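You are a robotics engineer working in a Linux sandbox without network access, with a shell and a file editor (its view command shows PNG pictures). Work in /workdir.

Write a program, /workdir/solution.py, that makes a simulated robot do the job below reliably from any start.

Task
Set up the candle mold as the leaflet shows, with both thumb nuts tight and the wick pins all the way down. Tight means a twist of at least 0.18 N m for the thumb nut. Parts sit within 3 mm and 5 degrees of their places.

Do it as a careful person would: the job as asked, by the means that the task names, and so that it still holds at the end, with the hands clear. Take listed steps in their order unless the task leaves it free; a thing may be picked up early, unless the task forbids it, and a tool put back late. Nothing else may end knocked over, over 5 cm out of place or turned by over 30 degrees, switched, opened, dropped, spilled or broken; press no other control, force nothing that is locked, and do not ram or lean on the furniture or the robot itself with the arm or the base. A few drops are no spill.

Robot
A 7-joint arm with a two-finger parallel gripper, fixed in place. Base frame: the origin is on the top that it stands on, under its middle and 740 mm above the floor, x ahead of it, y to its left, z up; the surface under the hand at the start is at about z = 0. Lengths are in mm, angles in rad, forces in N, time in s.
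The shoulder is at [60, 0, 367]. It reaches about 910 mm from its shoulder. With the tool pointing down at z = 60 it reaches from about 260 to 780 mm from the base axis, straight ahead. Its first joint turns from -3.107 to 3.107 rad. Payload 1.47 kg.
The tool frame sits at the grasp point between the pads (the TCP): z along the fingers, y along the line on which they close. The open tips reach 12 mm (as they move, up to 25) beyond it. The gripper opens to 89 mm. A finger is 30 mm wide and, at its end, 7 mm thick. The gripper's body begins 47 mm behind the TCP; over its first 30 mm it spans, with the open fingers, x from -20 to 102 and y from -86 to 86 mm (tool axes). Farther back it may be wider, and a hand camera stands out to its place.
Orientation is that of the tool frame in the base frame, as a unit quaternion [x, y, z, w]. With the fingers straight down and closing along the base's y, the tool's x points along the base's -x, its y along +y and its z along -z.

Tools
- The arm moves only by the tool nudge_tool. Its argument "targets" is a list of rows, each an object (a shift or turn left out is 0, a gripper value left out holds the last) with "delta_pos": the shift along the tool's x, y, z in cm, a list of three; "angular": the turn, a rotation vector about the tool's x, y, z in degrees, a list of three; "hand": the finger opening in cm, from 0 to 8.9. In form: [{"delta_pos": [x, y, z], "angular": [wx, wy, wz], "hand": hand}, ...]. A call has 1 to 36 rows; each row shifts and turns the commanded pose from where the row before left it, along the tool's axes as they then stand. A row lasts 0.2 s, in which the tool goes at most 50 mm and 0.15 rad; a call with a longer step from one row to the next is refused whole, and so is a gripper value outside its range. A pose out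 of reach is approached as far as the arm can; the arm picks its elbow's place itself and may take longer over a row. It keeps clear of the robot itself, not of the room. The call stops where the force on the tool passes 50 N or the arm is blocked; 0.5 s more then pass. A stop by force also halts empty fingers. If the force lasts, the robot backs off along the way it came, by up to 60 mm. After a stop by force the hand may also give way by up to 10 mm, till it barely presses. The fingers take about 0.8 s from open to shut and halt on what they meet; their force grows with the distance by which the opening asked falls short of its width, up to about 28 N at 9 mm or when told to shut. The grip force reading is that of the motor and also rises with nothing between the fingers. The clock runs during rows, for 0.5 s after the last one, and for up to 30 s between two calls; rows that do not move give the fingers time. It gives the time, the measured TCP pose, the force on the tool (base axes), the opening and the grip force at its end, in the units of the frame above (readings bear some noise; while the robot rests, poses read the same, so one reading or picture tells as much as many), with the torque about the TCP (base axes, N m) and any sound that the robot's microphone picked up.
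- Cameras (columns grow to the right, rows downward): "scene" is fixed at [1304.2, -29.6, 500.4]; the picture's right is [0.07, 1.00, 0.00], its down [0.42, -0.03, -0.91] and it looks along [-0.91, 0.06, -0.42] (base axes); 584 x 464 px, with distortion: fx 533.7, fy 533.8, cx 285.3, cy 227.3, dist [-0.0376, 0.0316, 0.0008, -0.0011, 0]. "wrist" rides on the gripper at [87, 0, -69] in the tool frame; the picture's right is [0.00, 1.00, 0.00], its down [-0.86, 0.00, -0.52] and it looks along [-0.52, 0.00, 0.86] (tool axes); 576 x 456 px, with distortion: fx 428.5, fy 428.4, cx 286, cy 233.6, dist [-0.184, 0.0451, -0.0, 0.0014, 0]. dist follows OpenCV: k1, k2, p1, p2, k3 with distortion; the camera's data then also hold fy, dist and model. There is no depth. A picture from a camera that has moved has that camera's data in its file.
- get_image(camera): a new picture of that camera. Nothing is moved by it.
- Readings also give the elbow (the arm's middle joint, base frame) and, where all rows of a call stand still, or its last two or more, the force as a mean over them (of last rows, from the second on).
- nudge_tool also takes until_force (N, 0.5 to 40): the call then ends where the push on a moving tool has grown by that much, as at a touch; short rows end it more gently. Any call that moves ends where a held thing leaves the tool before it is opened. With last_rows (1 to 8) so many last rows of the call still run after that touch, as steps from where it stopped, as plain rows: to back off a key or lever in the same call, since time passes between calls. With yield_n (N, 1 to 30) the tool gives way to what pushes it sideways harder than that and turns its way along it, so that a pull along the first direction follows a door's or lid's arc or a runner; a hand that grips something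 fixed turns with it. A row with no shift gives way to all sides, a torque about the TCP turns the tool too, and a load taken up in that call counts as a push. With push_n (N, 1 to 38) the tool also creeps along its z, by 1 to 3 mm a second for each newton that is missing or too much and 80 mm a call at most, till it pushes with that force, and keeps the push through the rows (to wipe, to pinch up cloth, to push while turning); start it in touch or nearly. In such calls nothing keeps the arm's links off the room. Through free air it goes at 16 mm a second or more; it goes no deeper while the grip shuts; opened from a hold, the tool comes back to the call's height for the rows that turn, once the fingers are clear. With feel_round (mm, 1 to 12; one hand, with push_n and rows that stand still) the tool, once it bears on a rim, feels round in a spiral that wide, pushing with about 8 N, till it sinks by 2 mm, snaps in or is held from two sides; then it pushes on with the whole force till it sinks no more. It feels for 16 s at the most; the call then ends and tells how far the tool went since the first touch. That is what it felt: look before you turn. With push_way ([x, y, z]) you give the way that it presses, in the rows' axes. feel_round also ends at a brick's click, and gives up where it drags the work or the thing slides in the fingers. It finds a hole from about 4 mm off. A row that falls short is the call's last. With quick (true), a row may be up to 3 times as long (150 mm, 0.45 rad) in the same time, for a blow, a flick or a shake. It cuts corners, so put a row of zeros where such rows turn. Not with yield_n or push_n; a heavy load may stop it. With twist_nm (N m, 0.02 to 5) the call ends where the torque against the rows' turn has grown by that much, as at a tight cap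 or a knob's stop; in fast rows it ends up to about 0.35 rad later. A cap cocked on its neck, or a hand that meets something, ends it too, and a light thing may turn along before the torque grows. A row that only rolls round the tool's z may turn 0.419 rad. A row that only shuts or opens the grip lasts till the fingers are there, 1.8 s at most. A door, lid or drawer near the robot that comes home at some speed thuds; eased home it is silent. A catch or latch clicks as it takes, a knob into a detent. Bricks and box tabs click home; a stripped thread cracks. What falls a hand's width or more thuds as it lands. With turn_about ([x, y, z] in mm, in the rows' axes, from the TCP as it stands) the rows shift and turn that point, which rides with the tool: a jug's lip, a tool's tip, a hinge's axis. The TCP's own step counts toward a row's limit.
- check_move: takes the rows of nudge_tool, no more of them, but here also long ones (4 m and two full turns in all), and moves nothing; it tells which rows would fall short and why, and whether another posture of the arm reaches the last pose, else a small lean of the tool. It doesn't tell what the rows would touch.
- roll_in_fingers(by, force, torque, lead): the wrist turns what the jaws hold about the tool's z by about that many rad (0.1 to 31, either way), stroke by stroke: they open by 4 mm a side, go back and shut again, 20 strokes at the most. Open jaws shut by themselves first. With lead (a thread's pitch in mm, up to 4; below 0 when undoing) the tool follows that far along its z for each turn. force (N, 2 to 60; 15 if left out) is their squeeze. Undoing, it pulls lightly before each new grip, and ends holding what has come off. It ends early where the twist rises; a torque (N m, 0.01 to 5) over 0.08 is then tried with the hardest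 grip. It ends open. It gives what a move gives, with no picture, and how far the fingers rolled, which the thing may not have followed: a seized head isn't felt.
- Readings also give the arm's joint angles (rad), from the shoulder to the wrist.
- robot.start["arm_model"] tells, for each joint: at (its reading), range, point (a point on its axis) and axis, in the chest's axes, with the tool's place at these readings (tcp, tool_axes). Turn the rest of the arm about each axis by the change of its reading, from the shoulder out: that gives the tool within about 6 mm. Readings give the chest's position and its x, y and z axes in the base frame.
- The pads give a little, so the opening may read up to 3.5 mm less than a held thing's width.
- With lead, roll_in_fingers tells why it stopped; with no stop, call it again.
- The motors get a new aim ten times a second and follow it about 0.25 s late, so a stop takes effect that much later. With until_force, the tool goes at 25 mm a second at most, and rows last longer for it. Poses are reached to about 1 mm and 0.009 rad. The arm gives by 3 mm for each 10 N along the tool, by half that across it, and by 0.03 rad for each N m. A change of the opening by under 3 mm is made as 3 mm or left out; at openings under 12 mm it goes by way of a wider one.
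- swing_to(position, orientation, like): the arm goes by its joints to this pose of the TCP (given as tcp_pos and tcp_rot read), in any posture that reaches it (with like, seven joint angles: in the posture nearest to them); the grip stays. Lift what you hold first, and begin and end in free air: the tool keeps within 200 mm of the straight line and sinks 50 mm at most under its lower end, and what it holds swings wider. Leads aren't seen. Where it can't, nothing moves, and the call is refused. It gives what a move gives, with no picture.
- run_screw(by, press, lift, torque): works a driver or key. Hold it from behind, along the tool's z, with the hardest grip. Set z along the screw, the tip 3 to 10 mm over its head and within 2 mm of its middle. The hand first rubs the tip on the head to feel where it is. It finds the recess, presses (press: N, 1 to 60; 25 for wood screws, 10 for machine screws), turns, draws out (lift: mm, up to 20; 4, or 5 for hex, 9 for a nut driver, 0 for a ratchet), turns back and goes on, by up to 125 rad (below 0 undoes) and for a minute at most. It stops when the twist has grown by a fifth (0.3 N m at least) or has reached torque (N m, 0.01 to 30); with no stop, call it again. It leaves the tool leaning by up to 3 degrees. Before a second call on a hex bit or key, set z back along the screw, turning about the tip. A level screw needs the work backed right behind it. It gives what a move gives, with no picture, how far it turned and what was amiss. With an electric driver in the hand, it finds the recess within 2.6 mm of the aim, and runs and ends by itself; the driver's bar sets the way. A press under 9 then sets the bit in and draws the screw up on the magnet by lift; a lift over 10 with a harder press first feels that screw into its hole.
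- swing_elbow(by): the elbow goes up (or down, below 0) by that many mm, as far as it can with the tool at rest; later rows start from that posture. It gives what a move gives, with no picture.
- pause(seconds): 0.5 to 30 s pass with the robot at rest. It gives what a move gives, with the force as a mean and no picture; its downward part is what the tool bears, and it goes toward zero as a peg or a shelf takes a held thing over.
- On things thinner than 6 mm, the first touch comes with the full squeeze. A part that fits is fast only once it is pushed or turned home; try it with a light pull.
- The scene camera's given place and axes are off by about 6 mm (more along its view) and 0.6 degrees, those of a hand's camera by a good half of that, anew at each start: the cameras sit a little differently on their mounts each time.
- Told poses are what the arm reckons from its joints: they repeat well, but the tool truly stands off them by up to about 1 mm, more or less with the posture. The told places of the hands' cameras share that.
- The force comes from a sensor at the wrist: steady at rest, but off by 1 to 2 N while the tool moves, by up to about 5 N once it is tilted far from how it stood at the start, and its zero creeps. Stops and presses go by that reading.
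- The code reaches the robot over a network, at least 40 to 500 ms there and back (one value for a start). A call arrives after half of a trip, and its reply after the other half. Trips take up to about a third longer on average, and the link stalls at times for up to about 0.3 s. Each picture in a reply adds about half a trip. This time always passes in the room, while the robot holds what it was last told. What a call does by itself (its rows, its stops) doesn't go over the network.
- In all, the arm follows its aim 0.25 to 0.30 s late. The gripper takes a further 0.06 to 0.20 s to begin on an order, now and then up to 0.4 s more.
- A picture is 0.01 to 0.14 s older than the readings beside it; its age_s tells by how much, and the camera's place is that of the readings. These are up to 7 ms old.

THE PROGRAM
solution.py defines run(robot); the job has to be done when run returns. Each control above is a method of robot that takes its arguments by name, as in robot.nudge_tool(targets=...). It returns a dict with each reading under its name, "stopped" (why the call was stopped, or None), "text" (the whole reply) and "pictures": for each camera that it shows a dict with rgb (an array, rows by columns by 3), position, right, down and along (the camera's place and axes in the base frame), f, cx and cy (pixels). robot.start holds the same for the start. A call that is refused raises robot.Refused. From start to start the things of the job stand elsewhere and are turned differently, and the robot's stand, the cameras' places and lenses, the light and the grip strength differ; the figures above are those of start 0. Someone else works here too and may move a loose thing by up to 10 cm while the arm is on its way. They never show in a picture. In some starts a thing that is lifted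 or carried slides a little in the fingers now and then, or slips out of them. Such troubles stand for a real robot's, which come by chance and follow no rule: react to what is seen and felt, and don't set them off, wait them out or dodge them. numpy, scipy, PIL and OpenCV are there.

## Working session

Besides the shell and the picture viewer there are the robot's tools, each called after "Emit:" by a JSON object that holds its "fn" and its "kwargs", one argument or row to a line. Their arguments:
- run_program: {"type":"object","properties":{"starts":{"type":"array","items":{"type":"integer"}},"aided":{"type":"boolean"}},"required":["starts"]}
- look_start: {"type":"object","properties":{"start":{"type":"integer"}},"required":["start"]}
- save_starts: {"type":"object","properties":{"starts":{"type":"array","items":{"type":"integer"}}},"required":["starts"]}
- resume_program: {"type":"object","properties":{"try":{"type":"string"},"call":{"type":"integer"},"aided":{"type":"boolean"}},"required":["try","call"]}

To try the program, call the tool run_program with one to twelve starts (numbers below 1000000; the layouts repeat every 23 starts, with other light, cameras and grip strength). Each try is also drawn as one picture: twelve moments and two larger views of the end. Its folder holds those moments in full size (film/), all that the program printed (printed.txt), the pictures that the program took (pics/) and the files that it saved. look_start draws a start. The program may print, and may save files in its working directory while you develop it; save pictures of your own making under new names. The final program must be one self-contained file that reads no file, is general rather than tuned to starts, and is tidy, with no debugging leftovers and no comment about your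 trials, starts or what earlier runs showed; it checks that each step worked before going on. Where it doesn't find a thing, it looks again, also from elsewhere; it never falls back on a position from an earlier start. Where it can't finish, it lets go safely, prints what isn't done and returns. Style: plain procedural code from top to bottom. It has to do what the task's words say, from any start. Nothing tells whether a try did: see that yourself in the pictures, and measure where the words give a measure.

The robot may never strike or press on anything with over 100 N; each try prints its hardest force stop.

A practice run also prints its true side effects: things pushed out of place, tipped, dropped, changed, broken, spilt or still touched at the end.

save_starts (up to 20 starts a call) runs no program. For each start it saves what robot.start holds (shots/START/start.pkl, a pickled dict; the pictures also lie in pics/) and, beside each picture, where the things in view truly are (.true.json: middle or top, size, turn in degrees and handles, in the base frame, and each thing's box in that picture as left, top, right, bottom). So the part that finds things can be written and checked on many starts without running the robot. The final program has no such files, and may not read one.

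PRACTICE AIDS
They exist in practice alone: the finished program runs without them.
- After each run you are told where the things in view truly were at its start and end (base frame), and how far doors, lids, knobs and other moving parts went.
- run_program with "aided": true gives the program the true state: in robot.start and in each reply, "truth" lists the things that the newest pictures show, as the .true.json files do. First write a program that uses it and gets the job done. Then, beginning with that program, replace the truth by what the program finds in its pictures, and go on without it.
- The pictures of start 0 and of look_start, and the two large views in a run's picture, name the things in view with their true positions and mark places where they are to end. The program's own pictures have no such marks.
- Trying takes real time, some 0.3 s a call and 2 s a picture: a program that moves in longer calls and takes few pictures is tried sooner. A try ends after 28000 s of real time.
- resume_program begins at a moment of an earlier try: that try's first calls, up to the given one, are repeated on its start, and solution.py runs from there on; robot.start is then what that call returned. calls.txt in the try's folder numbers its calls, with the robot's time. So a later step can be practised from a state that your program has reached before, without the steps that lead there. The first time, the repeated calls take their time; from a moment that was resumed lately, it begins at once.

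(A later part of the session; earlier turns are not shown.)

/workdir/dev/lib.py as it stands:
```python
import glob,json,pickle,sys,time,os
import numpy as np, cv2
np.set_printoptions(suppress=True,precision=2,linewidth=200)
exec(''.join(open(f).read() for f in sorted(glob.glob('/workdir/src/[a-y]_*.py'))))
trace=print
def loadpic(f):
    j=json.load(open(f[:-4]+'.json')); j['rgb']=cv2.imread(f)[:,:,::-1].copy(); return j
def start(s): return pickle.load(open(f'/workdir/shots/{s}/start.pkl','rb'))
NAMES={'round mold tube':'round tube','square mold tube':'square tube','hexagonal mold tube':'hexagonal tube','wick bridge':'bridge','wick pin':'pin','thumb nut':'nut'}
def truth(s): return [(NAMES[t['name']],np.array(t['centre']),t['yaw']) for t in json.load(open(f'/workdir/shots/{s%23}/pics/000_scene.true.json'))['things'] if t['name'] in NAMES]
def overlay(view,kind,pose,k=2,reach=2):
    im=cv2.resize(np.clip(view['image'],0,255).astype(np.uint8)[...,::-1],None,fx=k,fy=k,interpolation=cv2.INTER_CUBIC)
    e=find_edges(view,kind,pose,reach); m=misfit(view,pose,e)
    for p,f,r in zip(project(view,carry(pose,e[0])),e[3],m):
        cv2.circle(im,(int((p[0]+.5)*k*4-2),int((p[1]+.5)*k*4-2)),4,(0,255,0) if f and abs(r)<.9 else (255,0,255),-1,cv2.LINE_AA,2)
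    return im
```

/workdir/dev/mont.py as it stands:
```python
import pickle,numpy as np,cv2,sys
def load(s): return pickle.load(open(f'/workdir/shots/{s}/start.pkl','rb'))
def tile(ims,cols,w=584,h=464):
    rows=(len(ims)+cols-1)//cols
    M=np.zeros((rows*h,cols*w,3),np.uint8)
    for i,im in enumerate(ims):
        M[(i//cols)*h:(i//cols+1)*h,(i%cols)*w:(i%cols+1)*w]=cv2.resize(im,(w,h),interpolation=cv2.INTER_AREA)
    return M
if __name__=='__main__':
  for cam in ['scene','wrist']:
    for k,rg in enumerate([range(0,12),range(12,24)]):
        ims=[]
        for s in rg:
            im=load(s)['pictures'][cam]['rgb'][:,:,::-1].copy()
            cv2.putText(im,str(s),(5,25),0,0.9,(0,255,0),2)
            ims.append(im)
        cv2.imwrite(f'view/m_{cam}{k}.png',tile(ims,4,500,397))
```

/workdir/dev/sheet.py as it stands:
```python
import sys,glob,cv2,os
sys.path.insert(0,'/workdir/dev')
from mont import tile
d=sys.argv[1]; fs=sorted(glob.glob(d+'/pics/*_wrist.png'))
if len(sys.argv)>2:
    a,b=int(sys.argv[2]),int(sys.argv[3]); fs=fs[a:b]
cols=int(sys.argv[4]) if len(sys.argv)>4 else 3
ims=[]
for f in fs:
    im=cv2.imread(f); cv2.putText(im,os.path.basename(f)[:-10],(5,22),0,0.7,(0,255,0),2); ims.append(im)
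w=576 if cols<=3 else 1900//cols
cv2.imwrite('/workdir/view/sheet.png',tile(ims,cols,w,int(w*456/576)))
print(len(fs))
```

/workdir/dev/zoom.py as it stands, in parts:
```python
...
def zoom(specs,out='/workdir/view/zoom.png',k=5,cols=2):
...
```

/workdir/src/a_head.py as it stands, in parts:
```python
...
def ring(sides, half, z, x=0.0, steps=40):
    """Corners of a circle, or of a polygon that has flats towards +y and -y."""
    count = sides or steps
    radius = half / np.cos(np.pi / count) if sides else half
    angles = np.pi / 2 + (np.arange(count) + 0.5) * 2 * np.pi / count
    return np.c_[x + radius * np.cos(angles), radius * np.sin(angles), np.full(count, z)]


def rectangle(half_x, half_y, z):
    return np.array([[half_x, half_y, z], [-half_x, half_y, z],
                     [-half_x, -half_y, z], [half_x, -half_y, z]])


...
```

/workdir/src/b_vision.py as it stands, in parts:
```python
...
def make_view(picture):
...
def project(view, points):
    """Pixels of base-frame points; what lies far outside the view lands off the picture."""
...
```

Emit:
{"fn": "run_program", "kwargs": {
  "starts": [7,18,20,23],
  "aided": true
}}

```text
start 7: the program ran to its end; ended at 50 s after 26 calls; force stops 0; side effects: none; picture: runs/010_start7/film.png
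truly, at the start (base frame, mm): round mold tube middle [101.0, 767.0, 33.0], turned 54.0 degrees; square mold tube middle [408.0, 538.0, 33.0], turned 88.0 degrees; hexagonal mold tube middle [104.0, 654.0, 33.0], turned 156.0 degrees; wick bridge middle [214.0, 518.0, 7.0], turned -87.0 degrees; wick pin middle [334.0, 303.0, 59.0], turned -90.0 degrees; wick pin middle [334.0, 251.0, 59.0], turned -90.0 degrees; wick pin middle [334.0, 198.0, 59.0], turned -90.0 degrees; thumb nut middle [443.0, 399.0, 8.0], turned 116.0 degrees; thumb nut middle [154.0, 428.0, 8.0], turned -143.0 degrees
truly, at the end (base frame, mm): round mold tube middle [101.0, 767.0, 33.0], turned 54.0 degrees; square mold tube middle [408.0, 538.0, 33.0], turned 88.0 degrees; hexagonal mold tube middle [104.0, 654.0, 33.0], turned 156.0 degrees; wick bridge middle [214.0, 518.0, 7.0], turned -87.0 degrees; wick pin middle [334.0, 303.0, 59.0], turned -90.0 degrees; wick pin middle [334.0, 251.0, 59.0], turned -90.0 degrees; wick pin middle [334.0, 198.0, 59.0], turned -90.0 degrees; thumb nut middle [443.0, 399.0, 8.0], turned 116.0 degrees; thumb nut middle [154.0, 428.0, 8.0], turned -143.0 degrees
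 66.0]}, {'name': 'square mold tube', 'centre': [408.0, 538.0, 33.0], 'size': [47.0, 47.0, 66.0], 'yaw': 88.0, 'tilt': 0, 'foot_top_z': [0.0, 66.0]}, {'name': 'hexagonal mold tube', 'centre': [104.0, 654.0, 33.0], 'size': [57.0, 49.0, 66.0], 'yaw': 156.0, 'tilt': 0, 'foot_top_z': [0.0, 66.0]}, {'name': 'wick bridge', 'centre': [214.0, 518.0, 7.0], 'size': [280.0, 26.0, 14.0], 'yaw': -87.0, 'tilt': 0, 'foot_top_z': [0.0, 14.0]}, {'name': 'wick pin', 'centre': [334.0, 303.0, 59.0], 'size': [16.0, 16.0, 105.0], 'yaw': -90.0, 'tilt': 2, 'foot_top_z': [6.0, 112.0]}, {'name': 'wick pin', 'centre': [334.0, 251.0, 59.0], 'size': [16.0, 16.0, 105.0], 'yaw': -90.0, 'tilt': 1, 'foot_top_z': [6.0, 111.0]}, {'name': 'wick pin', 'centre': [334.0, 198.0, 59.0], 'size': [16.0, 16.0, 105.0], 'yaw': -90.0, 'tilt': 1, 'foot_top_z': [6.0, 111.0]}, {'name': 'thumb nut', 'centre': [443.0, 399.0, 8.0], 'size': [27.0, 27.0, 15.0], 'yaw': 116.0, 'tilt': 0, 'foot_top_z': [0.0, 15.0]}, {'name': 'thumb nut', 'centre': [154.0, 428.0, 8.0], 'size': [27.0, 27.0, 15.0], 'yaw': -143.0, 'tilt': 0, 'foot_top_z': [0.0, 15.0]}], 'pictures': {}}
{'stopped': None, 'text': 'every row is in reach', 'every row is in reach': '', 'truth': [{'name': 'round mold tube', 'centre': [101.0, 767.0, 33.0], 'size': [50.0, 50.0, 66.0], 'yaw': 54.0, 'tilt': 0, 'foot_top_z': [0.0, 66.0]}, {'name': 'square mold tube', 'centre': [408.0, 538.0, 33.0], 'size': [47.0, 47.0, 66.0], 'yaw': 88.0, 'tilt': 0, 'foot_top_z': [0.0, 66.0]}, {'name': 'hexagonal mold tube', 'centre': [104.0, 654.0, 33.0], 'size': [57.0, 49.0, 66.0], 'yaw': 156.0, 'tilt': 0, 'foot_top_z': [0.0, 66.0]}, {'name': 'wick bridge', 'centre': [214.0, 518.0, 7.0], 'size': [280.0, 26.0, 14.0], 'yaw': -87.0, 'tilt': 0, 'foot_top_z': [0.0, 14.0]}, {'name': 'wick pin', 'centre':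 [334.0, 303.0, 59.0], 'size': [16.0, 16.0, 105.0], 'yaw': -90.0, 'tilt': 2, 'foot_top_z': [6.0, 112.0]}, {'name': 'wick pin', 'centre': [334.0, 251.0, 59.0], 'size': [16.0, 16.0, 105.0], 'yaw': -90.0, 'tilt': 1, 'foot_top_z': [6.0, 111.0]}, {'name': 'wick pin', 'centre': [334.0, 198.0, 59.0], 'size': [16.0, 16.0, 105.0], 'yaw': -90.0, 'tilt': 1, 'foot_top_z': [6.0, 111.0]}, {'name': 'thumb nut', 'centre': [443.0, 399.0, 8.0], 'size': [27.0, 27.0, 15.0], 'yaw': 116.0, 'tilt': 0, 'foot_top_z': [0.0, 15.0]}, {'name': 'thumb nut', 'centre': [154.0, 428.0, 8.0], 'size': [27.0, 27.0, 15.0], 'yaw': -143.0, 'tilt': 0, 'foot_top_z': [0.0, 15.0]}], 'pictures': {}}
cpu 3 calls 26 pictures 10

start 18: the program ran to its end; ended at 56 s after 26 calls; force stops 0; side effects: none; picture: runs/010_start18/film.png
truly, at the start (base frame, mm): round mold tube middle [666.0, 4.0, 33.0], turned 103.0 degrees; square mold tube middle [817.0, -272.0, 33.0], turned 88.0 degrees; hexagonal mold tube middle [542.0, -362.0, 33.0], turned 6.0 degrees; wick bridge middle [554.0, -157.0, 7.0], turned 177.0 degrees; wick pin middle [353.0, -284.0, 59.0], turned -180.0 degrees; wick pin middle [301.0, -283.0, 59.0], turned -180.0 degrees; wick pin middle [248.0, -284.0, 59.0], turned -180.0 degrees; thumb nut middle [246.0, -399.0, 8.0], turned 164.0 degrees; thumb nut middle [587.0, -45.0, 8.0], turned 137.0 degrees
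truly, at the end (base frame, mm): round mold tube middle [666.0, 4.0, 33.0], turned 103.0 degrees; square mold tube middle [817.0, -272.0, 33.0], turned 88.0 degrees; hexagonal mold tube middle [542.0, -362.0, 33.0], turned 6.0 degrees; wick bridge middle [554.0, -157.0, 7.0], turned 177.0 degrees; wick pin middle [353.0, -284.0, 59.0], turned -180.0 degrees; wick pin middle [301.0, -283.0, 59.0], turned -180.0 degrees; wick pin middle [248.0, -284.0, 59.0], turned -180.0 degrees; thumb nut middle [246.0, -399.0, 8.0], turned 164.0 degrees; thumb nut middle [587.0, -45.0, 8.0], turned 137.0 degrees
me': 'square mold tube', 'centre': [817.0, -272.0, 33.0], 'size': [47.0, 47.0, 66.0], 'yaw': 88.0, 'tilt': 0, 'foot_top_z': [0.0, 66.0]}, {'name': 'hexagonal mold tube', 'centre': [542.0, -362.0, 33.0], 'size': [57.0, 49.0, 66.0], 'yaw': 6.0, 'tilt': 0, 'foot_top_z': [0.0, 66.0]}, {'name': 'wick bridge', 'centre': [554.0, -157.0, 7.0], 'size': [280.0, 26.0, 14.0], 'yaw': 177.0, 'tilt': 0, 'foot_top_z': [0.0, 14.0]}, {'name': 'wick pin', 'centre': [353.0, -284.0, 59.0], 'size': [16.0, 16.0, 105.0], 'yaw': -180.0, 'tilt': 2, 'foot_top_z': [6.0, 112.0]}, {'name': 'wick pin', 'centre': [301.0, -283.0, 59.0], 'size': [16.0, 16.0, 105.0], 'yaw': -180.0, 'tilt': 1, 'foot_top_z': [6.0, 111.0]}, {'name': 'wick pin', 'centre': [248.0, -284.0, 59.0], 'size': [16.0, 16.0, 105.0], 'yaw': -180.0, 'tilt': 1, 'foot_top_z': [6.0, 111.0]}, {'name': 'thumb nut', 'centre': [246.0, -399.0, 8.0], 'size': [27.0, 27.0, 15.0], 'yaw': 164.0, 'tilt': 0, 'foot_top_z': [0.0, 15.0]}, {'name': 'thumb nut', 'centre': [587.0, -45.0, 8.0], 'size': [27.0, 27.0, 15.0], 'yaw': 137.0, 'tilt': 0, 'foot_top_z': [0.0, 15.0]}], 'pictures': {}}
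{'stopped': None, 'text': 'every row is in reach', 'every row is in reach': '', 'truth': [{'name': 'round mold tube', 'centre': [666.0, 4.0, 33.0], 'size': [50.0, 50.0, 66.0], 'yaw': 103.0, 'tilt': 0, 'foot_top_z': [0.0, 66.0]}, {'name': 'square mold tube', 'centre': [817.0, -272.0, 33.0], 'size': [47.0, 47.0, 66.0], 'yaw': 88.0, 'tilt': 0, 'foot_top_z': [0.0, 66.0]}, {'name': 'hexagonal mold tube', 'centre': [542.0, -362.0, 33.0], 'size': [57.0, 49.0, 66.0], 'yaw': 6.0, 'tilt': 0, 'foot_top_z': [0.0, 66.0]}, {'name': 'wick bridge', 'centre': [554.0, -157.0, 7.0], 'size': [280.0, 26.0, 14.0], 'yaw': 177.0, 'tilt': 0, 'foot_top_z': [0.0, 14.0]}, {'name': 'wick pin', 'centre': [353.0, -284.0, 59.0], 'size': [16.0, 16.0, 105.0], 'yaw': -180.0, 'tilt': 2, 'foot_top_z': [6.0, 112.0]}, {'name': 'wick pin', 'centre': [301.0, -283.0, 59.0], 'size': [16.0, 16.0, 105.0], 'yaw': -180.0, 'tilt': 1, 'foot_top_z': [6.0, 111.0]}, {'name': 'wick pin', 'centre': [248.0, -284.0, 59.0], 'size': [16.0, 16.0, 105.0], 'yaw': -180.0, 'tilt': 1, 'foot_top_z': [6.0, 111.0]}, {'name': 'thumb nut', 'centre': [246.0, -399.0, 8.0], 'size': [27.0, 27.0, 15.0], 'yaw': 164.0, 'tilt': 0, 'foot_top_z': [0.0, 15.0]}, {'name': 'thumb nut', 'centre': [587.0, -45.0, 8.0], 'size': [27.0, 27.0, 15.0], 'yaw': 137.0, 'tilt': 0, 'foot_top_z': [0.0, 15.0]}], 'pictures': {}}
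cpu 3 calls 26 pictures 10

start 20: the program ran to its end; ended at 47 s after 26 calls; force stops 0; side effects: none; picture: runs/010_start20/film.png
truly, at the start (base frame, mm): round mold tube middle [712.0, -298.0, 33.0], turned -157.0 degrees; square mold tube middle [637.0, -186.0, 33.0], turned -7.0 degrees; hexagonal mold tube middle [478.0, -408.0, 33.0], turned 97.0 degrees; wick bridge middle [385.0, -122.0, 7.0], turned 2.0 degrees; wick pin middle [203.0, -334.0, 59.0], turned -180.0 degrees; wick pin middle [151.0, -333.0, 59.0], turned -180.0 degrees; wick pin middle [98.0, -334.0, 59.0], turned -180.0 degrees; thumb nut middle [30.0, -175.0, 8.0], turned -26.0 degrees; thumb nut middle [290.0, -405.0, 8.0], turned -40.0 degrees; leaflet middle [430.0, -574.0, 133.0], turned 176.0 degrees
truly, at the end (base frame, mm): round mold tube middle [712.0, -298.0, 33.0], turned -157.0 degrees; square mold tube middle [637.0, -186.0, 33.0], turned -7.0 degrees; hexagonal mold tube middle [478.0, -408.0, 33.0], turned 97.0 degrees; wick bridge middle [385.0, -122.0, 7.0], turned 2.0 degrees; wick pin middle [203.0, -334.0, 59.0], turned -180.0 degrees; wick pin middle [151.0, -333.0, 59.0], turned -180.0 degrees; wick pin middle [98.0, -334.0, 59.0], turned -180.0 degrees; thumb nut middle [30.0, -175.0, 8.0], turned -26.0 degrees; thumb nut middle [290.0, -405.0, 8.0], turned -40.0 degrees
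me': 'square mold tube', 'centre': [637.0, -186.0, 33.0], 'size': [47.0, 47.0, 66.0], 'yaw': -7.0, 'tilt': 0, 'foot_top_z': [0.0, 66.0]}, {'name': 'hexagonal mold tube', 'centre': [478.0, -408.0, 33.0], 'size': [57.0, 49.0, 66.0], 'yaw': 97.0, 'tilt': 0, 'foot_top_z': [0.0, 66.0]}, {'name': 'wick bridge', 'centre': [385.0, -122.0, 7.0], 'size': [280.0, 26.0, 14.0], 'yaw': 2.0, 'tilt': 0, 'foot_top_z': [0.0, 14.0]}, {'name': 'wick pin', 'centre': [203.0, -334.0, 59.0], 'size': [16.0, 16.0, 105.0], 'yaw': -180.0, 'tilt': 2, 'foot_top_z': [6.0, 112.0]}, {'name': 'wick pin', 'centre': [151.0, -333.0, 59.0], 'size': [16.0, 16.0, 105.0], 'yaw': -180.0, 'tilt': 1, 'foot_top_z': [6.0, 111.0]}, {'name': 'wick pin', 'centre': [98.0, -334.0, 59.0], 'size': [16.0, 16.0, 105.0], 'yaw': -180.0, 'tilt': 1, 'foot_top_z': [6.0, 111.0]}, {'name': 'thumb nut', 'centre': [30.0, -175.0, 8.0], 'size': [27.0, 27.0, 15.0], 'yaw': -26.0, 'tilt': 0, 'foot_top_z': [0.0, 15.0]}, {'name': 'thumb nut', 'centre': [290.0, -405.0, 8.0], 'size': [27.0, 27.0, 15.0], 'yaw': -40.0, 'tilt': 0, 'foot_top_z': [0.0, 15.0]}], 'pictures': {}}
{'stopped': None, 'text': 'every row is in reach', 'every row is in reach': '', 'truth': [{'name': 'round mold tube', 'centre': [712.0, -298.0, 33.0], 'size': [50.0, 50.0, 66.0], 'yaw': -157.0, 'tilt': 0, 'foot_top_z': [0.0, 66.0]}, {'name': 'square mold tube', 'centre': [637.0, -186.0, 33.0], 'size': [47.0, 47.0, 66.0], 'yaw': -7.0, 'tilt': 0, 'foot_top_z': [0.0, 66.0]}, {'name': 'hexagonal mold tube', 'centre': [478.0, -408.0, 33.0], 'size': [57.0, 49.0, 66.0], 'yaw': 97.0, 'tilt': 0, 'foot_top_z': [0.0, 66.0]}, {'name': 'wick bridge', 'centre': [385.0, -122.0, 7.0], 'size': [280.0, 26.0, 14.0], 'yaw': 2.0, 'tilt': 0, 'foot_top_z': [0.0, 14.0]}, {'name': 'wick pin', 'centre':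 [203.0, -334.0, 59.0], 'size': [16.0, 16.0, 105.0], 'yaw': -180.0, 'tilt': 2, 'foot_top_z': [6.0, 112.0]}, {'name': 'wick pin', 'centre': [151.0, -333.0, 59.0], 'size': [16.0, 16.0, 105.0], 'yaw': -180.0, 'tilt': 1, 'foot_top_z': [6.0, 111.0]}, {'name': 'wick pin', 'centre': [98.0, -334.0, 59.0], 'size': [16.0, 16.0, 105.0], 'yaw': -180.0, 'tilt': 1, 'foot_top_z': [6.0, 111.0]}, {'name': 'thumb nut', 'centre': [30.0, -175.0, 8.0], 'size': [27.0, 27.0, 15.0], 'yaw': -26.0, 'tilt': 0, 'foot_top_z': [0.0, 15.0]}, {'name': 'thumb nut', 'centre': [290.0, -405.0, 8.0], 'size': [27.0, 27.0, 15.0], 'yaw': -40.0, 'tilt': 0, 'foot_top_z': [0.0, 15.0]}], 'pictures': {}}
cpu 3 calls 26 pictures 10

start 23: the program ran to its end; ended at 53 s after 26 calls; force stops 0; side effects: none; picture: runs/010_start23/film.png
truly, at the start (base frame, mm): round mold tube middle [322.0, -67.0, 33.0], turned -163.0 degrees; square mold tube middle [425.0, 230.0, 33.0], turned 89.0 degrees; hexagonal mold tube middle [233.0, 160.0, 33.0], turned 136.0 degrees; wick bridge middle [531.0, -124.0, 7.0], turned 142.0 degrees; wick pin middle [697.0, 134.0, 59.0], turned 0.0 degrees; wick pin middle [749.0, 133.0, 59.0], turned 0.0 degrees; wick pin middle [802.0, 134.0, 59.0], turned 0.0 degrees; thumb nut middle [764.0, -38.0, 8.0], turned 48.0 degrees; thumb nut middle [623.0, 46.0, 8.0], turned -53.0 degrees; leaflet middle [414.0, 398.0, 133.0], turned 7.0 degrees
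truly, at the end (base frame, mm): round mold tube middle [322.0, -67.0, 33.0], turned -163.0 degrees; square mold tube middle [425.0, 230.0, 33.0], turned 89.0 degrees; hexagonal mold tube middle [233.0, 160.0, 33.0], turned 136.0 degrees; wick bridge middle [531.0, -124.0, 7.0], turned 142.0 degrees; wick pin middle [697.0, 134.0, 59.0], turned 0.0 degrees; wick pin middle [749.0, 133.0, 59.0], turned 0.0 degrees; wick pin middle [802.0, 134.0, 59.0], turned 0.0 degrees; thumb nut middle [764.0, -38.0, 8.0], turned 48.0 degrees; thumb nut middle [623.0, 46.0, 8.0], turned -53.0 degrees
_top_z': [0.0, 66.0]}, {'name': 'square mold tube', 'centre': [425.0, 230.0, 33.0], 'size': [47.0, 47.0, 66.0], 'yaw': 89.0, 'tilt': 0, 'foot_top_z': [0.0, 66.0]}, {'name': 'hexagonal mold tube', 'centre': [233.0, 160.0, 33.0], 'size': [57.0, 49.0, 66.0], 'yaw': 136.0, 'tilt': 0, 'foot_top_z': [0.0, 66.0]}, {'name': 'wick bridge', 'centre': [531.0, -124.0, 7.0], 'size': [280.0, 26.0, 14.0], 'yaw': 142.0, 'tilt': 0, 'foot_top_z': [0.0, 14.0]}, {'name': 'wick pin', 'centre': [697.0, 134.0, 59.0], 'size': [16.0, 16.0, 105.0], 'yaw': 0.0, 'tilt': 2, 'foot_top_z': [6.0, 112.0]}, {'name': 'wick pin', 'centre': [749.0, 133.0, 59.0], 'size': [16.0, 16.0, 105.0], 'yaw': 0.0, 'tilt': 1, 'foot_top_z': [6.0, 111.0]}, {'name': 'wick pin', 'centre': [802.0, 134.0, 59.0], 'size': [16.0, 16.0, 105.0], 'yaw': 0.0, 'tilt': 1, 'foot_top_z': [6.0, 111.0]}, {'name': 'thumb nut', 'centre': [764.0, -38.0, 8.0], 'size': [27.0, 27.0, 15.0], 'yaw': 48.0, 'tilt': 0, 'foot_top_z': [0.0, 15.0]}, {'name': 'thumb nut', 'centre': [623.0, 46.0, 8.0], 'size': [27.0, 27.0, 15.0], 'yaw': -53.0, 'tilt': 0, 'foot_top_z': [0.0, 15.0]}], 'pictures': {}}
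{'stopped': None, 'text': 'every row is in reach', 'every row is in reach': '', 'truth': [{'name': 'round mold tube', 'centre': [322.0, -67.0, 33.0], 'size': [50.0, 50.0, 66.0], 'yaw': -163.0, 'tilt': 0, 'foot_top_z': [0.0, 66.0]}, {'name': 'square mold tube', 'centre': [425.0, 230.0, 33.0], 'size': [47.0, 47.0, 66.0], 'yaw': 89.0, 'tilt': 0, 'foot_top_z': [0.0, 66.0]}, {'name': 'hexagonal mold tube', 'centre': [233.0, 160.0, 33.0], 'size': [57.0, 49.0, 66.0], 'yaw': 136.0, 'tilt': 0, 'foot_top_z': [0.0, 66.0]}, {'name': 'wick bridge', 'centre': [531.0, -124.0, 7.0], 'size': [280.0, 26.0, 14.0], 'yaw': 142.0, 'tilt': 0, 'foot_top_z': [0.0, 14.0]}, {'name': 'wick pin', 'centre': [697.0, 134.0, 59.0], 'size': [16.0, 16.0, 105.0], 'yaw': 0.0, 'tilt': 2, 'foot_top_z': [6.0, 112.0]}, {'name': 'wick pin', 'centre': [749.0, 133.0, 59.0], 'size': [16.0, 16.0, 105.0], 'yaw': 0.0, 'tilt': 1, 'foot_top_z': [6.0, 111.0]}, {'name': 'wick pin', 'centre': [802.0, 134.0, 59.0], 'size': [16.0, 16.0, 105.0], 'yaw': 0.0, 'tilt': 1, 'foot_top_z': [6.0, 111.0]}, {'name': 'thumb nut', 'centre': [764.0, -38.0, 8.0], 'size': [27.0, 27.0, 15.0], 'yaw': 48.0, 'tilt': 0, 'foot_top_z': [0.0, 15.0]}, {'name': 'thumb nut', 'centre': [623.0, 46.0, 8.0], 'size': [27.0, 27.0, 15.0], 'yaw': -53.0, 'tilt': 0, 'foot_top_z': [0.0, 15.0]}], 'pictures': {}}
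cpu 3 calls 26 pictures 10
```

```bash
ls /workdir/runs
```

```text
002_start1
004_start0
005_start0
006_start0
007_start0
008_start0
009_start0
010_start18
010_start20
010_start23
010_start7
```

```bash
cd /workdir; for s in 7 18 20 23; do cut -c1-260 runs/010_start$s/printed.txt | head -7; done; python3 dev/sheet.py runs/010_start18 0 12 4; ls runs/010_start18/pics | head -8
```

```text
[14] mold [293.39 550.07] -90.16 [ 1.08 -5.15  1.36] [-0.42  2.41  1.66] 0.98
[16] [1.545, 0.428, -0.117, 1.669, 0.087, 0.503, -0.059]
[18] [1.307, 0.586, -0.201, 1.431, 0.187, 0.593, -0.113]
[20] [1.182, -0.391, -0.346, 2.601, -0.316, 0.382, 0.23]
[22] [1.464, -0.876, -0.166, 2.911, -0.237, 0.567, 0.162]
[24] False True
{'stopped': None, 'text': 'would fall short: row 1 (row 1: the arm is stretched; short by 410.0 mm and 0.0 rad; no clear posture reaches the last pose from here)', 'would fall short': 'row 1 (row 1: the arm is stretched; short by 410.0 mm and 0.0 rad; no clear
[14] mold [ 598.9  -243.13] -179.76 [-1.71 -0.42 12.84] [ 1.37  3.33 -1.24] 0.98
[16] [-0.307, 0.398, 0.188, 1.719, -0.143, 0.489, 0.094]
[18] [-0.478, 0.579, 0.061, 1.433, -0.052, 0.586, 0.031]
[20] [-0.644, -0.375, -0.11, 2.611, -0.098, 0.358, 0.068]
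[22] [-0.305, -0.916, 0.023, 2.936, 0.042, 0.581, -0.033]
[24] False True
{'stopped': None, 'text': 'would fall short: row 1 (row 1: the arm is stretched; short by 407.0 mm and 0.0 rad; no clear posture reaches the last pose from here)', 'would fall short': 'row 1 (row 1: the arm is stretched; short by 407.0 mm and 0.0 rad; no clear
[14] mold [ 449.5  -293.17] -179.86 [-0.32 -1.62 -2.19] [-1.08  0.64 -0.24] 0.99
[16] [0.6, 0.621, -1.332, 1.707, -2.138, -0.895, 2.37]
[18] [-0.117, 0.972, -1.239, 1.063, -1.967, -1.136, 2.578]
[20] [0.705, 0.517, -2.187, 2.316, -2.229, -0.791, 2.218]
[22] [1.267, 0.89, -2.552, 2.663, -2.162, -1.04, 1.962]
[24] False True
{'stopped': None, 'text': 'would fall short: row 1 (row 1: joint 6 at its end (1 is at the shoulder); short by 561.0 mm and 0.0 rad; no clear posture reaches the last pose from here)', 'would fall short': 'row 1 (row 1: joint 6 at its end (1 is at the shoulder
[14] mold [450.29  91.95] 0.11 [-3.76 -1.85 -1.93] [-5.4  -2.49 -4.53] 0.98
[16] [0.382, -1.354, -0.562, 2.971, -0.845, 1.038, 0.602]
[18] [1.126, -1.269, -0.415, 2.998, -0.634, 0.902, 0.452]
[20] [1.546, -0.028, -1.236, 2.25, -0.072, 0.358, 0.049]
[22] [1.134, -0.241, -1.218, 2.32, -0.525, 0.398, 0.377]
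[24] False True
{'stopped': None, 'text': 'would fall short: row 1 (row 1: the arm is stretched; short by 491.0 mm and 0.0 rad; no clear posture reaches the last pose from here)', 'would fall short': 'row 1 (row 1: the arm is stretched; short by 491.0 mm and 0.0 rad; no clear
11
000_scene.json
000_scene.png
000_wrist.json
000_wrist.png
005_wrist.json
005_wrist.png
008_wrist.json
008_wrist.png
```

View /workdir/view/sheet.png

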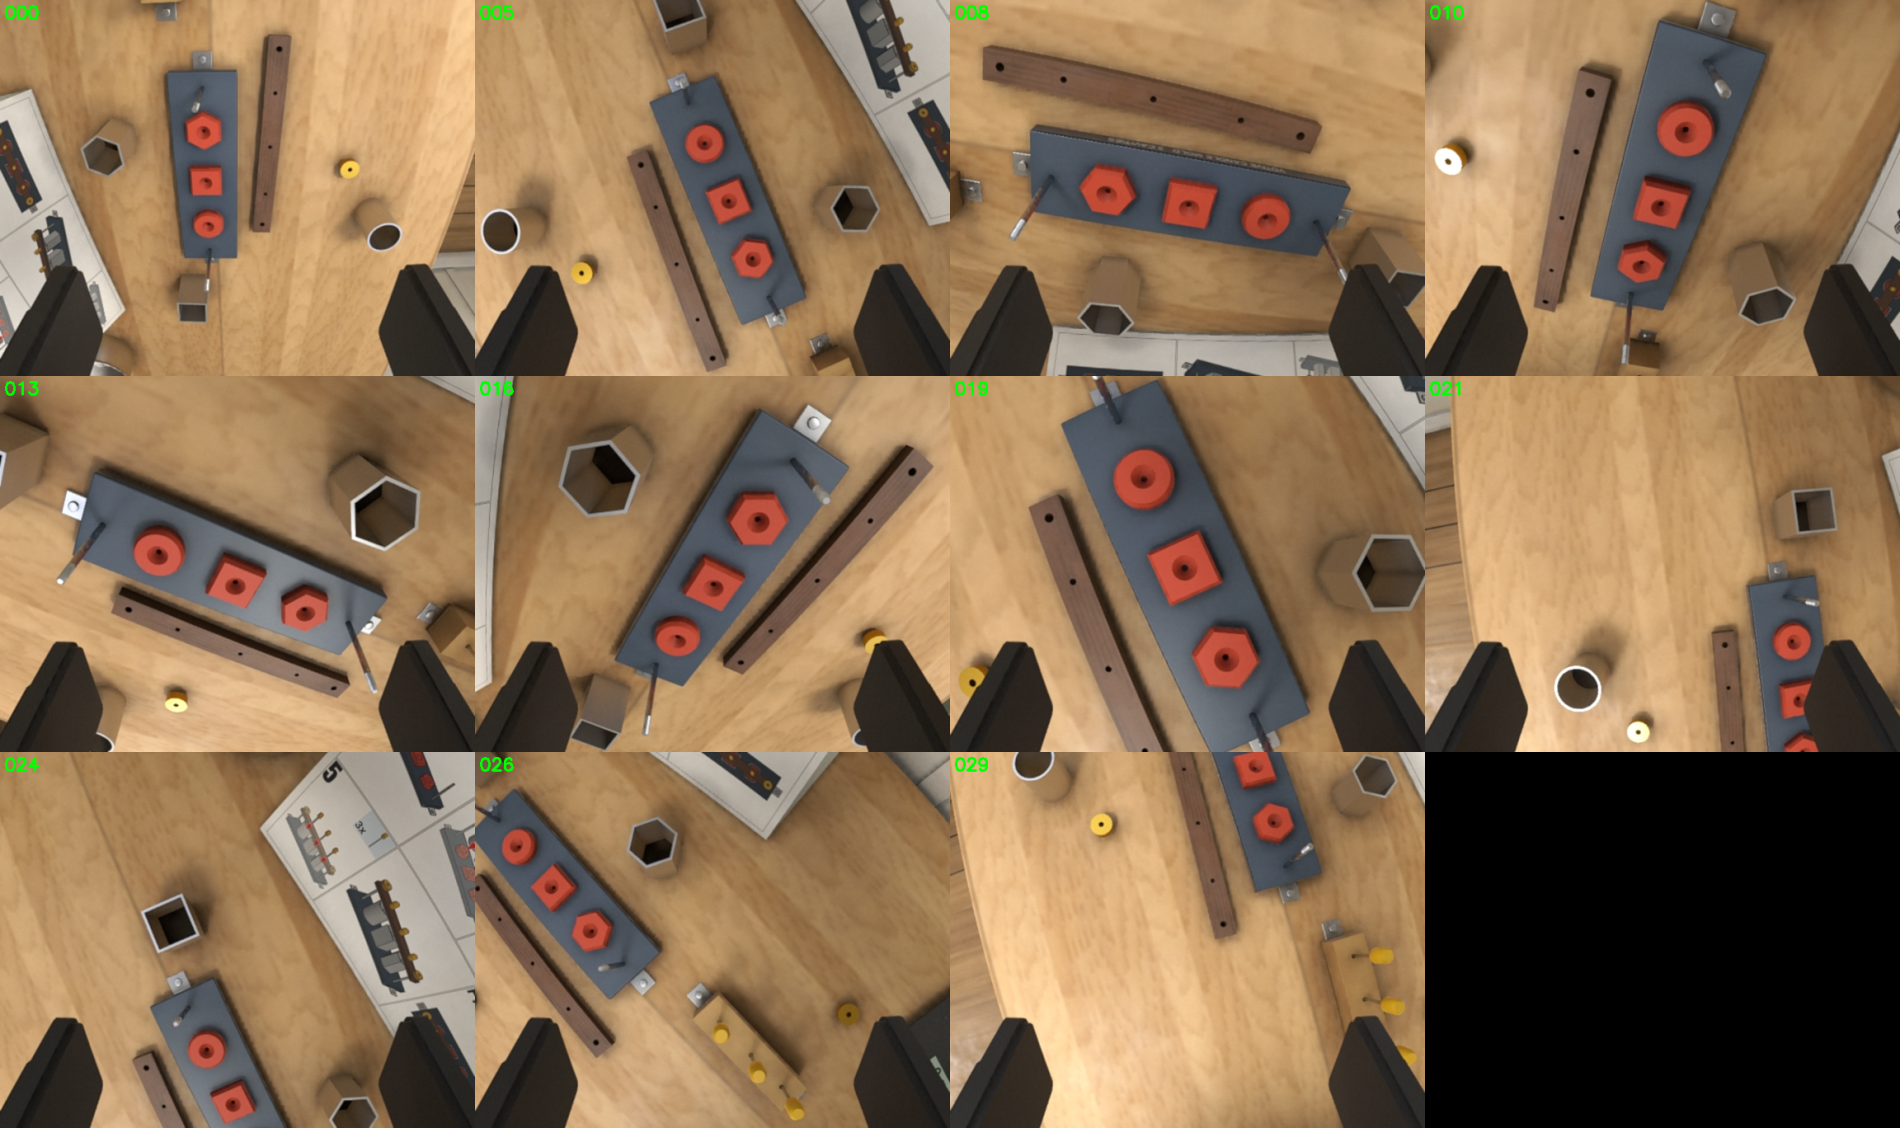

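```bash
cd /workdir; cat > dev/calls.py <<'EOF'
import pickle,sys,numpy as np
np.set_printoptions(suppress=True,precision=2,linewidth=220)
L=pickle.load(open(sys.argv[1]+'/log.pkl','rb'))
a,b=(int(sys.argv[2]),int(sys.argv[3])) if len(sys.argv)>2 else (0,len(L))
for i,(n,arg,r) in list(enumerate(L))[a:b]:
    arg=dict(arg); t=arg.pop('targets',None); arg.pop('position',0); arg.pop('orientation',0); arg.pop('like',0)
    if 'tcp_pos' in r: print(i,n[:5],len(t) if t else '',arg or '','t',r['time_s'],r['tcp_pos'],'F',r['ft_force'],'w',r['grip_width'],*(['j',np.array(r['joint angles']),r['elbow']] if len(sys.argv)<5 else []),r['stopped'] or '')
    elif n=='check_move': print(i,n,r['text'][:150])
    else: print(i,n)
EOF
for s in 20 23; do python3 dev/calls.py runs/010_start$s 0 22 | grep -v get_im| sed 's/ F \[[^]]*\]//'; done; python3 -c "
import pickle;d=pickle.load(open('/workdir/shots/0/start.pkl','rb'));print(d['arm_model'])"
```

```text
0 nudge 4  t 1.4 [191.3, -314.0, 380.4] w 88.9 j [-1.24 -0.47  0.06  2.33  0.03  1.28  1.94] [35.0, 82.9, 652.0] 
1 swing   t 4.5 [221.3, -387.3, 379.4] w 88.9 j [-1.13 -0.19 -0.04  2.09 -0.01  1.24  0.01] [56.1, 3.1, 664.9] 
2 nudge 12  t 9.6 [427.5, -274.1, 336.0] w 88.9 j [-0.82 -0.35  0.19  2.59  0.16  0.36 -0.12] [31.1, 46.1, 660.2] 
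4 nudge 22  t 15.3 [449.5, -201.3, 226.8] w 88.9 j [-0.41  0.04 -0.07  2.31  0.    0.8  -2.03] [116.9, -28.1, 658.0] 
6 nudge 16  t 19.3 [539.3, -287.5, 226.2] w 88.9 j [-0.38  0.41 -0.18  1.81  0.09  0.93 -0.65] [207.9, -68.9, 615.8] 
8 nudge 16  t 23.4 [468.2, -381.9, 226.7] w 88.9 j [-0.35  0.44 -0.46  1.81  0.23  0.95  0.44] [209.1, -78.8, 611.9] 
10 nudge 16  t 27.4 [360.8, -319.2, 226.5] w 88.9 j [-0.08  0.05 -0.74  2.31  0.05  0.79  1.99] [111.1, -39.0, 658.1] 
12 nudge 22  t 32.7 [417.4, -269.7, 185.8] w 88.9 j [ 0.24  0.24 -1.14  2.57 -1.34 -0.32  1.22] [157.9, -25.2, 647.0] 
14 nudge 12  t 36.6 [591.5, -141.8, 335.0] w 88.9 j [ 0.6   0.62 -1.33  1.71 -2.14 -0.9   2.37] [238.2, 59.8, 597.9] 
16 nudge 11  t 39.6 [597.9, -360.1, 335.6] w 88.9 j [-0.12  0.97 -1.24  1.06 -1.97 -1.14  2.58] [304.1, -79.0, 518.2] 
18 nudge 15  t 43.5 [251.8, -348.8, 336.5] w 88.9 j [ 0.7   0.52 -2.19  2.32 -2.23 -0.79  2.22] [178.2, 43.9, 636.9] 
20 nudge 12  t 46.8 [294.3, -171.4, 336.2] w 88.9 j [ 1.27  0.89 -2.55  2.66 -2.16 -1.04  1.96] [148.1, 181.8, 585.0] 
0 nudge 3  t 1.2 [427.2, 255.0, 380.1] w 88.9 j [ 0.5  -0.1   0.1   2.    0.01  1.24 -2.54] [76.0, 15.1, 664.0] 
1 swing   t 5.1 [405.0, 239.1, 380.1] w 88.9 j [ 0.55 -0.2   0.06  2.1   0.01  1.24 -0.01] [54.0, 0.0, 664.9] 
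2 nudge 10  t 9.9 [426.8, 76.2, 335.6] w 88.9 j [ 0.31 -0.7  -0.12  2.83 -0.17  0.47  0.12] [-81.1, -51.9, 624.0] 
4 nudge 24  t 16.3 [382.6, 148.0, 226.2] w 88.9 j [ 1.15 -0.3  -0.72  2.59 -0.28  0.8  -1.78] [70.8, -59.1, 658.9] 
6 nudge 16  t 20.6 [506.1, 160.0, 226.6] w 88.9 j [ 1.1   0.2  -0.78  2.17  0.2   0.84 -0.73] [136.1, 69.1, 647.1] 
8 nudge 16  t 24.9 [531.8, 45.5, 226.6] w 88.9 j [ 1.1   0.28 -1.04  2.16  0.33  0.86  0.33] [149.0, 75.0, 640.8] 
10 nudge 16  t 29.2 [415.0, 3.6, 226.4] w 88.9 j [ 0.92 -0.37 -0.91  2.59 -0.4   0.82  2.29] [46.0, -86.0, 652.0] 
12 nudge 24  t 35.1 [412.8, 78.7, 186.4] w 88.9 j [ 1.04 -0.28 -1.12  2.77 -1.94  0.08  1.58] [70.8, -74.0, 655.0] 
14 nudge 14  t 39.5 [342.9, -65.9, 335.6] w 88.9 j [ 0.38 -1.35 -0.56  2.97 -0.84  1.04  0.6 ] [-185.7, -129.2, 473.0] 
16 nudge 17  t 44.1 [279.2, 188.9, 335.6] w 88.9 j [ 1.13 -1.27 -0.41  3.   -0.63  0.9   0.45] [-35.0, -249.0, 500.0] 
18 nudge 15  t 48.3 [592.6, 169.9, 336.5] w 88.9 j [ 1.55 -0.03 -1.24  2.25 -0.07  0.36  0.05] [110.2, 7.9, 659.9] 
20 nudge 11  t 51.6 [592.4, -44.9, 335.8] w 88.9 j [ 1.13 -0.24 -1.22  2.32 -0.53  0.4   0.38] [83.0, -68.0, 655.9] 
{'at': [-1.68477, -0.91089, 1.13534, 2.15217, 0.80041, 1.5125, 2.31745], 'range': [[-3.05433, 3.05433], [-2.02458, 2.05949], [-3.05433, 3.05433], [-0.05236, 3.15905], [-3.05433, 3.05433], [-1.65806, 3.10669], [-3.05433, 3.05433]], 'point': [[60.0, 0.0, 0.0], [60.0, 0.0, 0.0], [86.3, 230.0, 179.7], [132.1, 211.1, 197.2], [407.5, -4.1, 231.1], [407.5, -4.1, 231.1], [459.2, -59.8, 134.2]], 'axis': [[0.0, 0.0, 1.0], [0.9935, -0.1137, 0.0], [0.0898, 0.7849, 0.6131], [0.4823, 0.5043, -0.7163], [0.679, -0.7319, -0.0582], [0.7331, 0.6801, 0.0002], [0.0002, 0.0, -1.0]], 'slides': [False, False, False, False, False, False, False], 'tcp':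 [459.2, -59.8, -15.6], 'tool_axes': [[-1.0, -0.0012, -0.0002], [-0.0012, 1.0, 0.0], [0.0002, 0.0, -1.0]]}
```

```bash
cd /workdir; cat > dev/sag.py <<'EOF'
import numpy as np
A,B=297.7,351.2
def ik(r,z):
    d=np.hypot(r,z); a=np.arctan2(z,r)+np.arccos((A*A+d*d-B*B)/(2*A*d)); e=np.array([A*np.cos(a),A*np.sin(a)]); return np.array([a,np.arctan2(z-e[1],r-e[0])])
for z in (166,200,230,336):
  for r0,r1 in ((200,715),(250,600),(330,700),(400,715),(300,500),(500,700)):
    try:
      zz=z+246.7-367; q0,q1=ik(r0-76,zz),ik(min(r1-76,np.sqrt(645**2-zz**2)),zz)
      q=np.linspace(q0,q1,30); h=A*np.sin(q[:,0])+B*np.sin(q[:,1])-zz
      print(z,r0,r1,h.min().round(),h.max().round(),end=' | ')
    except Exception as e: print(e)
  print()
EOF
python3 dev/sag.py
cat > dev/stand.py <<'EOF'
exec(open('/workdir/dev/lib.py').read())
sys.path.insert(0,'/workdir/dev')
from mont import tile
ims=[]
for s in (0,2,17,20,14,3):
    v=make_view(start(s)['pictures']['scene']); im=start(s)['pictures']['scene']['rgb'][...,::-1].copy(); im=cv2.resize(im,None,fx=2,fy=2)
    for pts in (rectangle(125,135,100),rectangle(125,135,68),ring(0,105,0),ring(0,63,100,60)):
        cv2.polylines(im,[np.int32(project(v,pts)*2)],True,(0,255,0),1)
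    c=np.int32(project(v,np.array([0,0,80.]))*2); x0=int(np.clip(c[0]-300,0,1168-600)); y0=int(np.clip(c[1]-170,0,928-340)); ims.append(im[y0:y0+340,x0:x0+600])
cv2.imwrite('/workdir/view/zoom.png',tile(ims,3,600,340))
EOF
python3 dev/stand.py
```

```text
166 200 715 -0.0 112.0 | 166 250 600 -0.0 39.0 | 166 330 700 -0.0 33.0 | 166 400 715 0.0 22.0 | 166 300 500 0.0 12.0 | 166 500 700 -0.0 8.0 | 
200 200 715 0.0 133.0 | 200 250 600 -0.0 47.0 | 200 330 700 -0.0 43.0 | 200 400 715 0.0 30.0 | 200 300 500 0.0 14.0 | 200 500 700 0.0 10.0 | 
230 200 715 0.0 142.0 | 230 250 600 0.0 52.0 | 230 330 700 0.0 51.0 | 230 400 715 -0.0 36.0 | 230 300 500 -0.0 16.0 | 230 500 700 0.0 13.0 | 
336 200 715 -0.0 133.0 | 336 250 600 0.0 57.0 | 336 330 700 -0.0 67.0 | 336 400 715 -0.0 43.0 | 336 300 500 0.0 18.0 | 336 500 700 -0.0 20.0 | 
```

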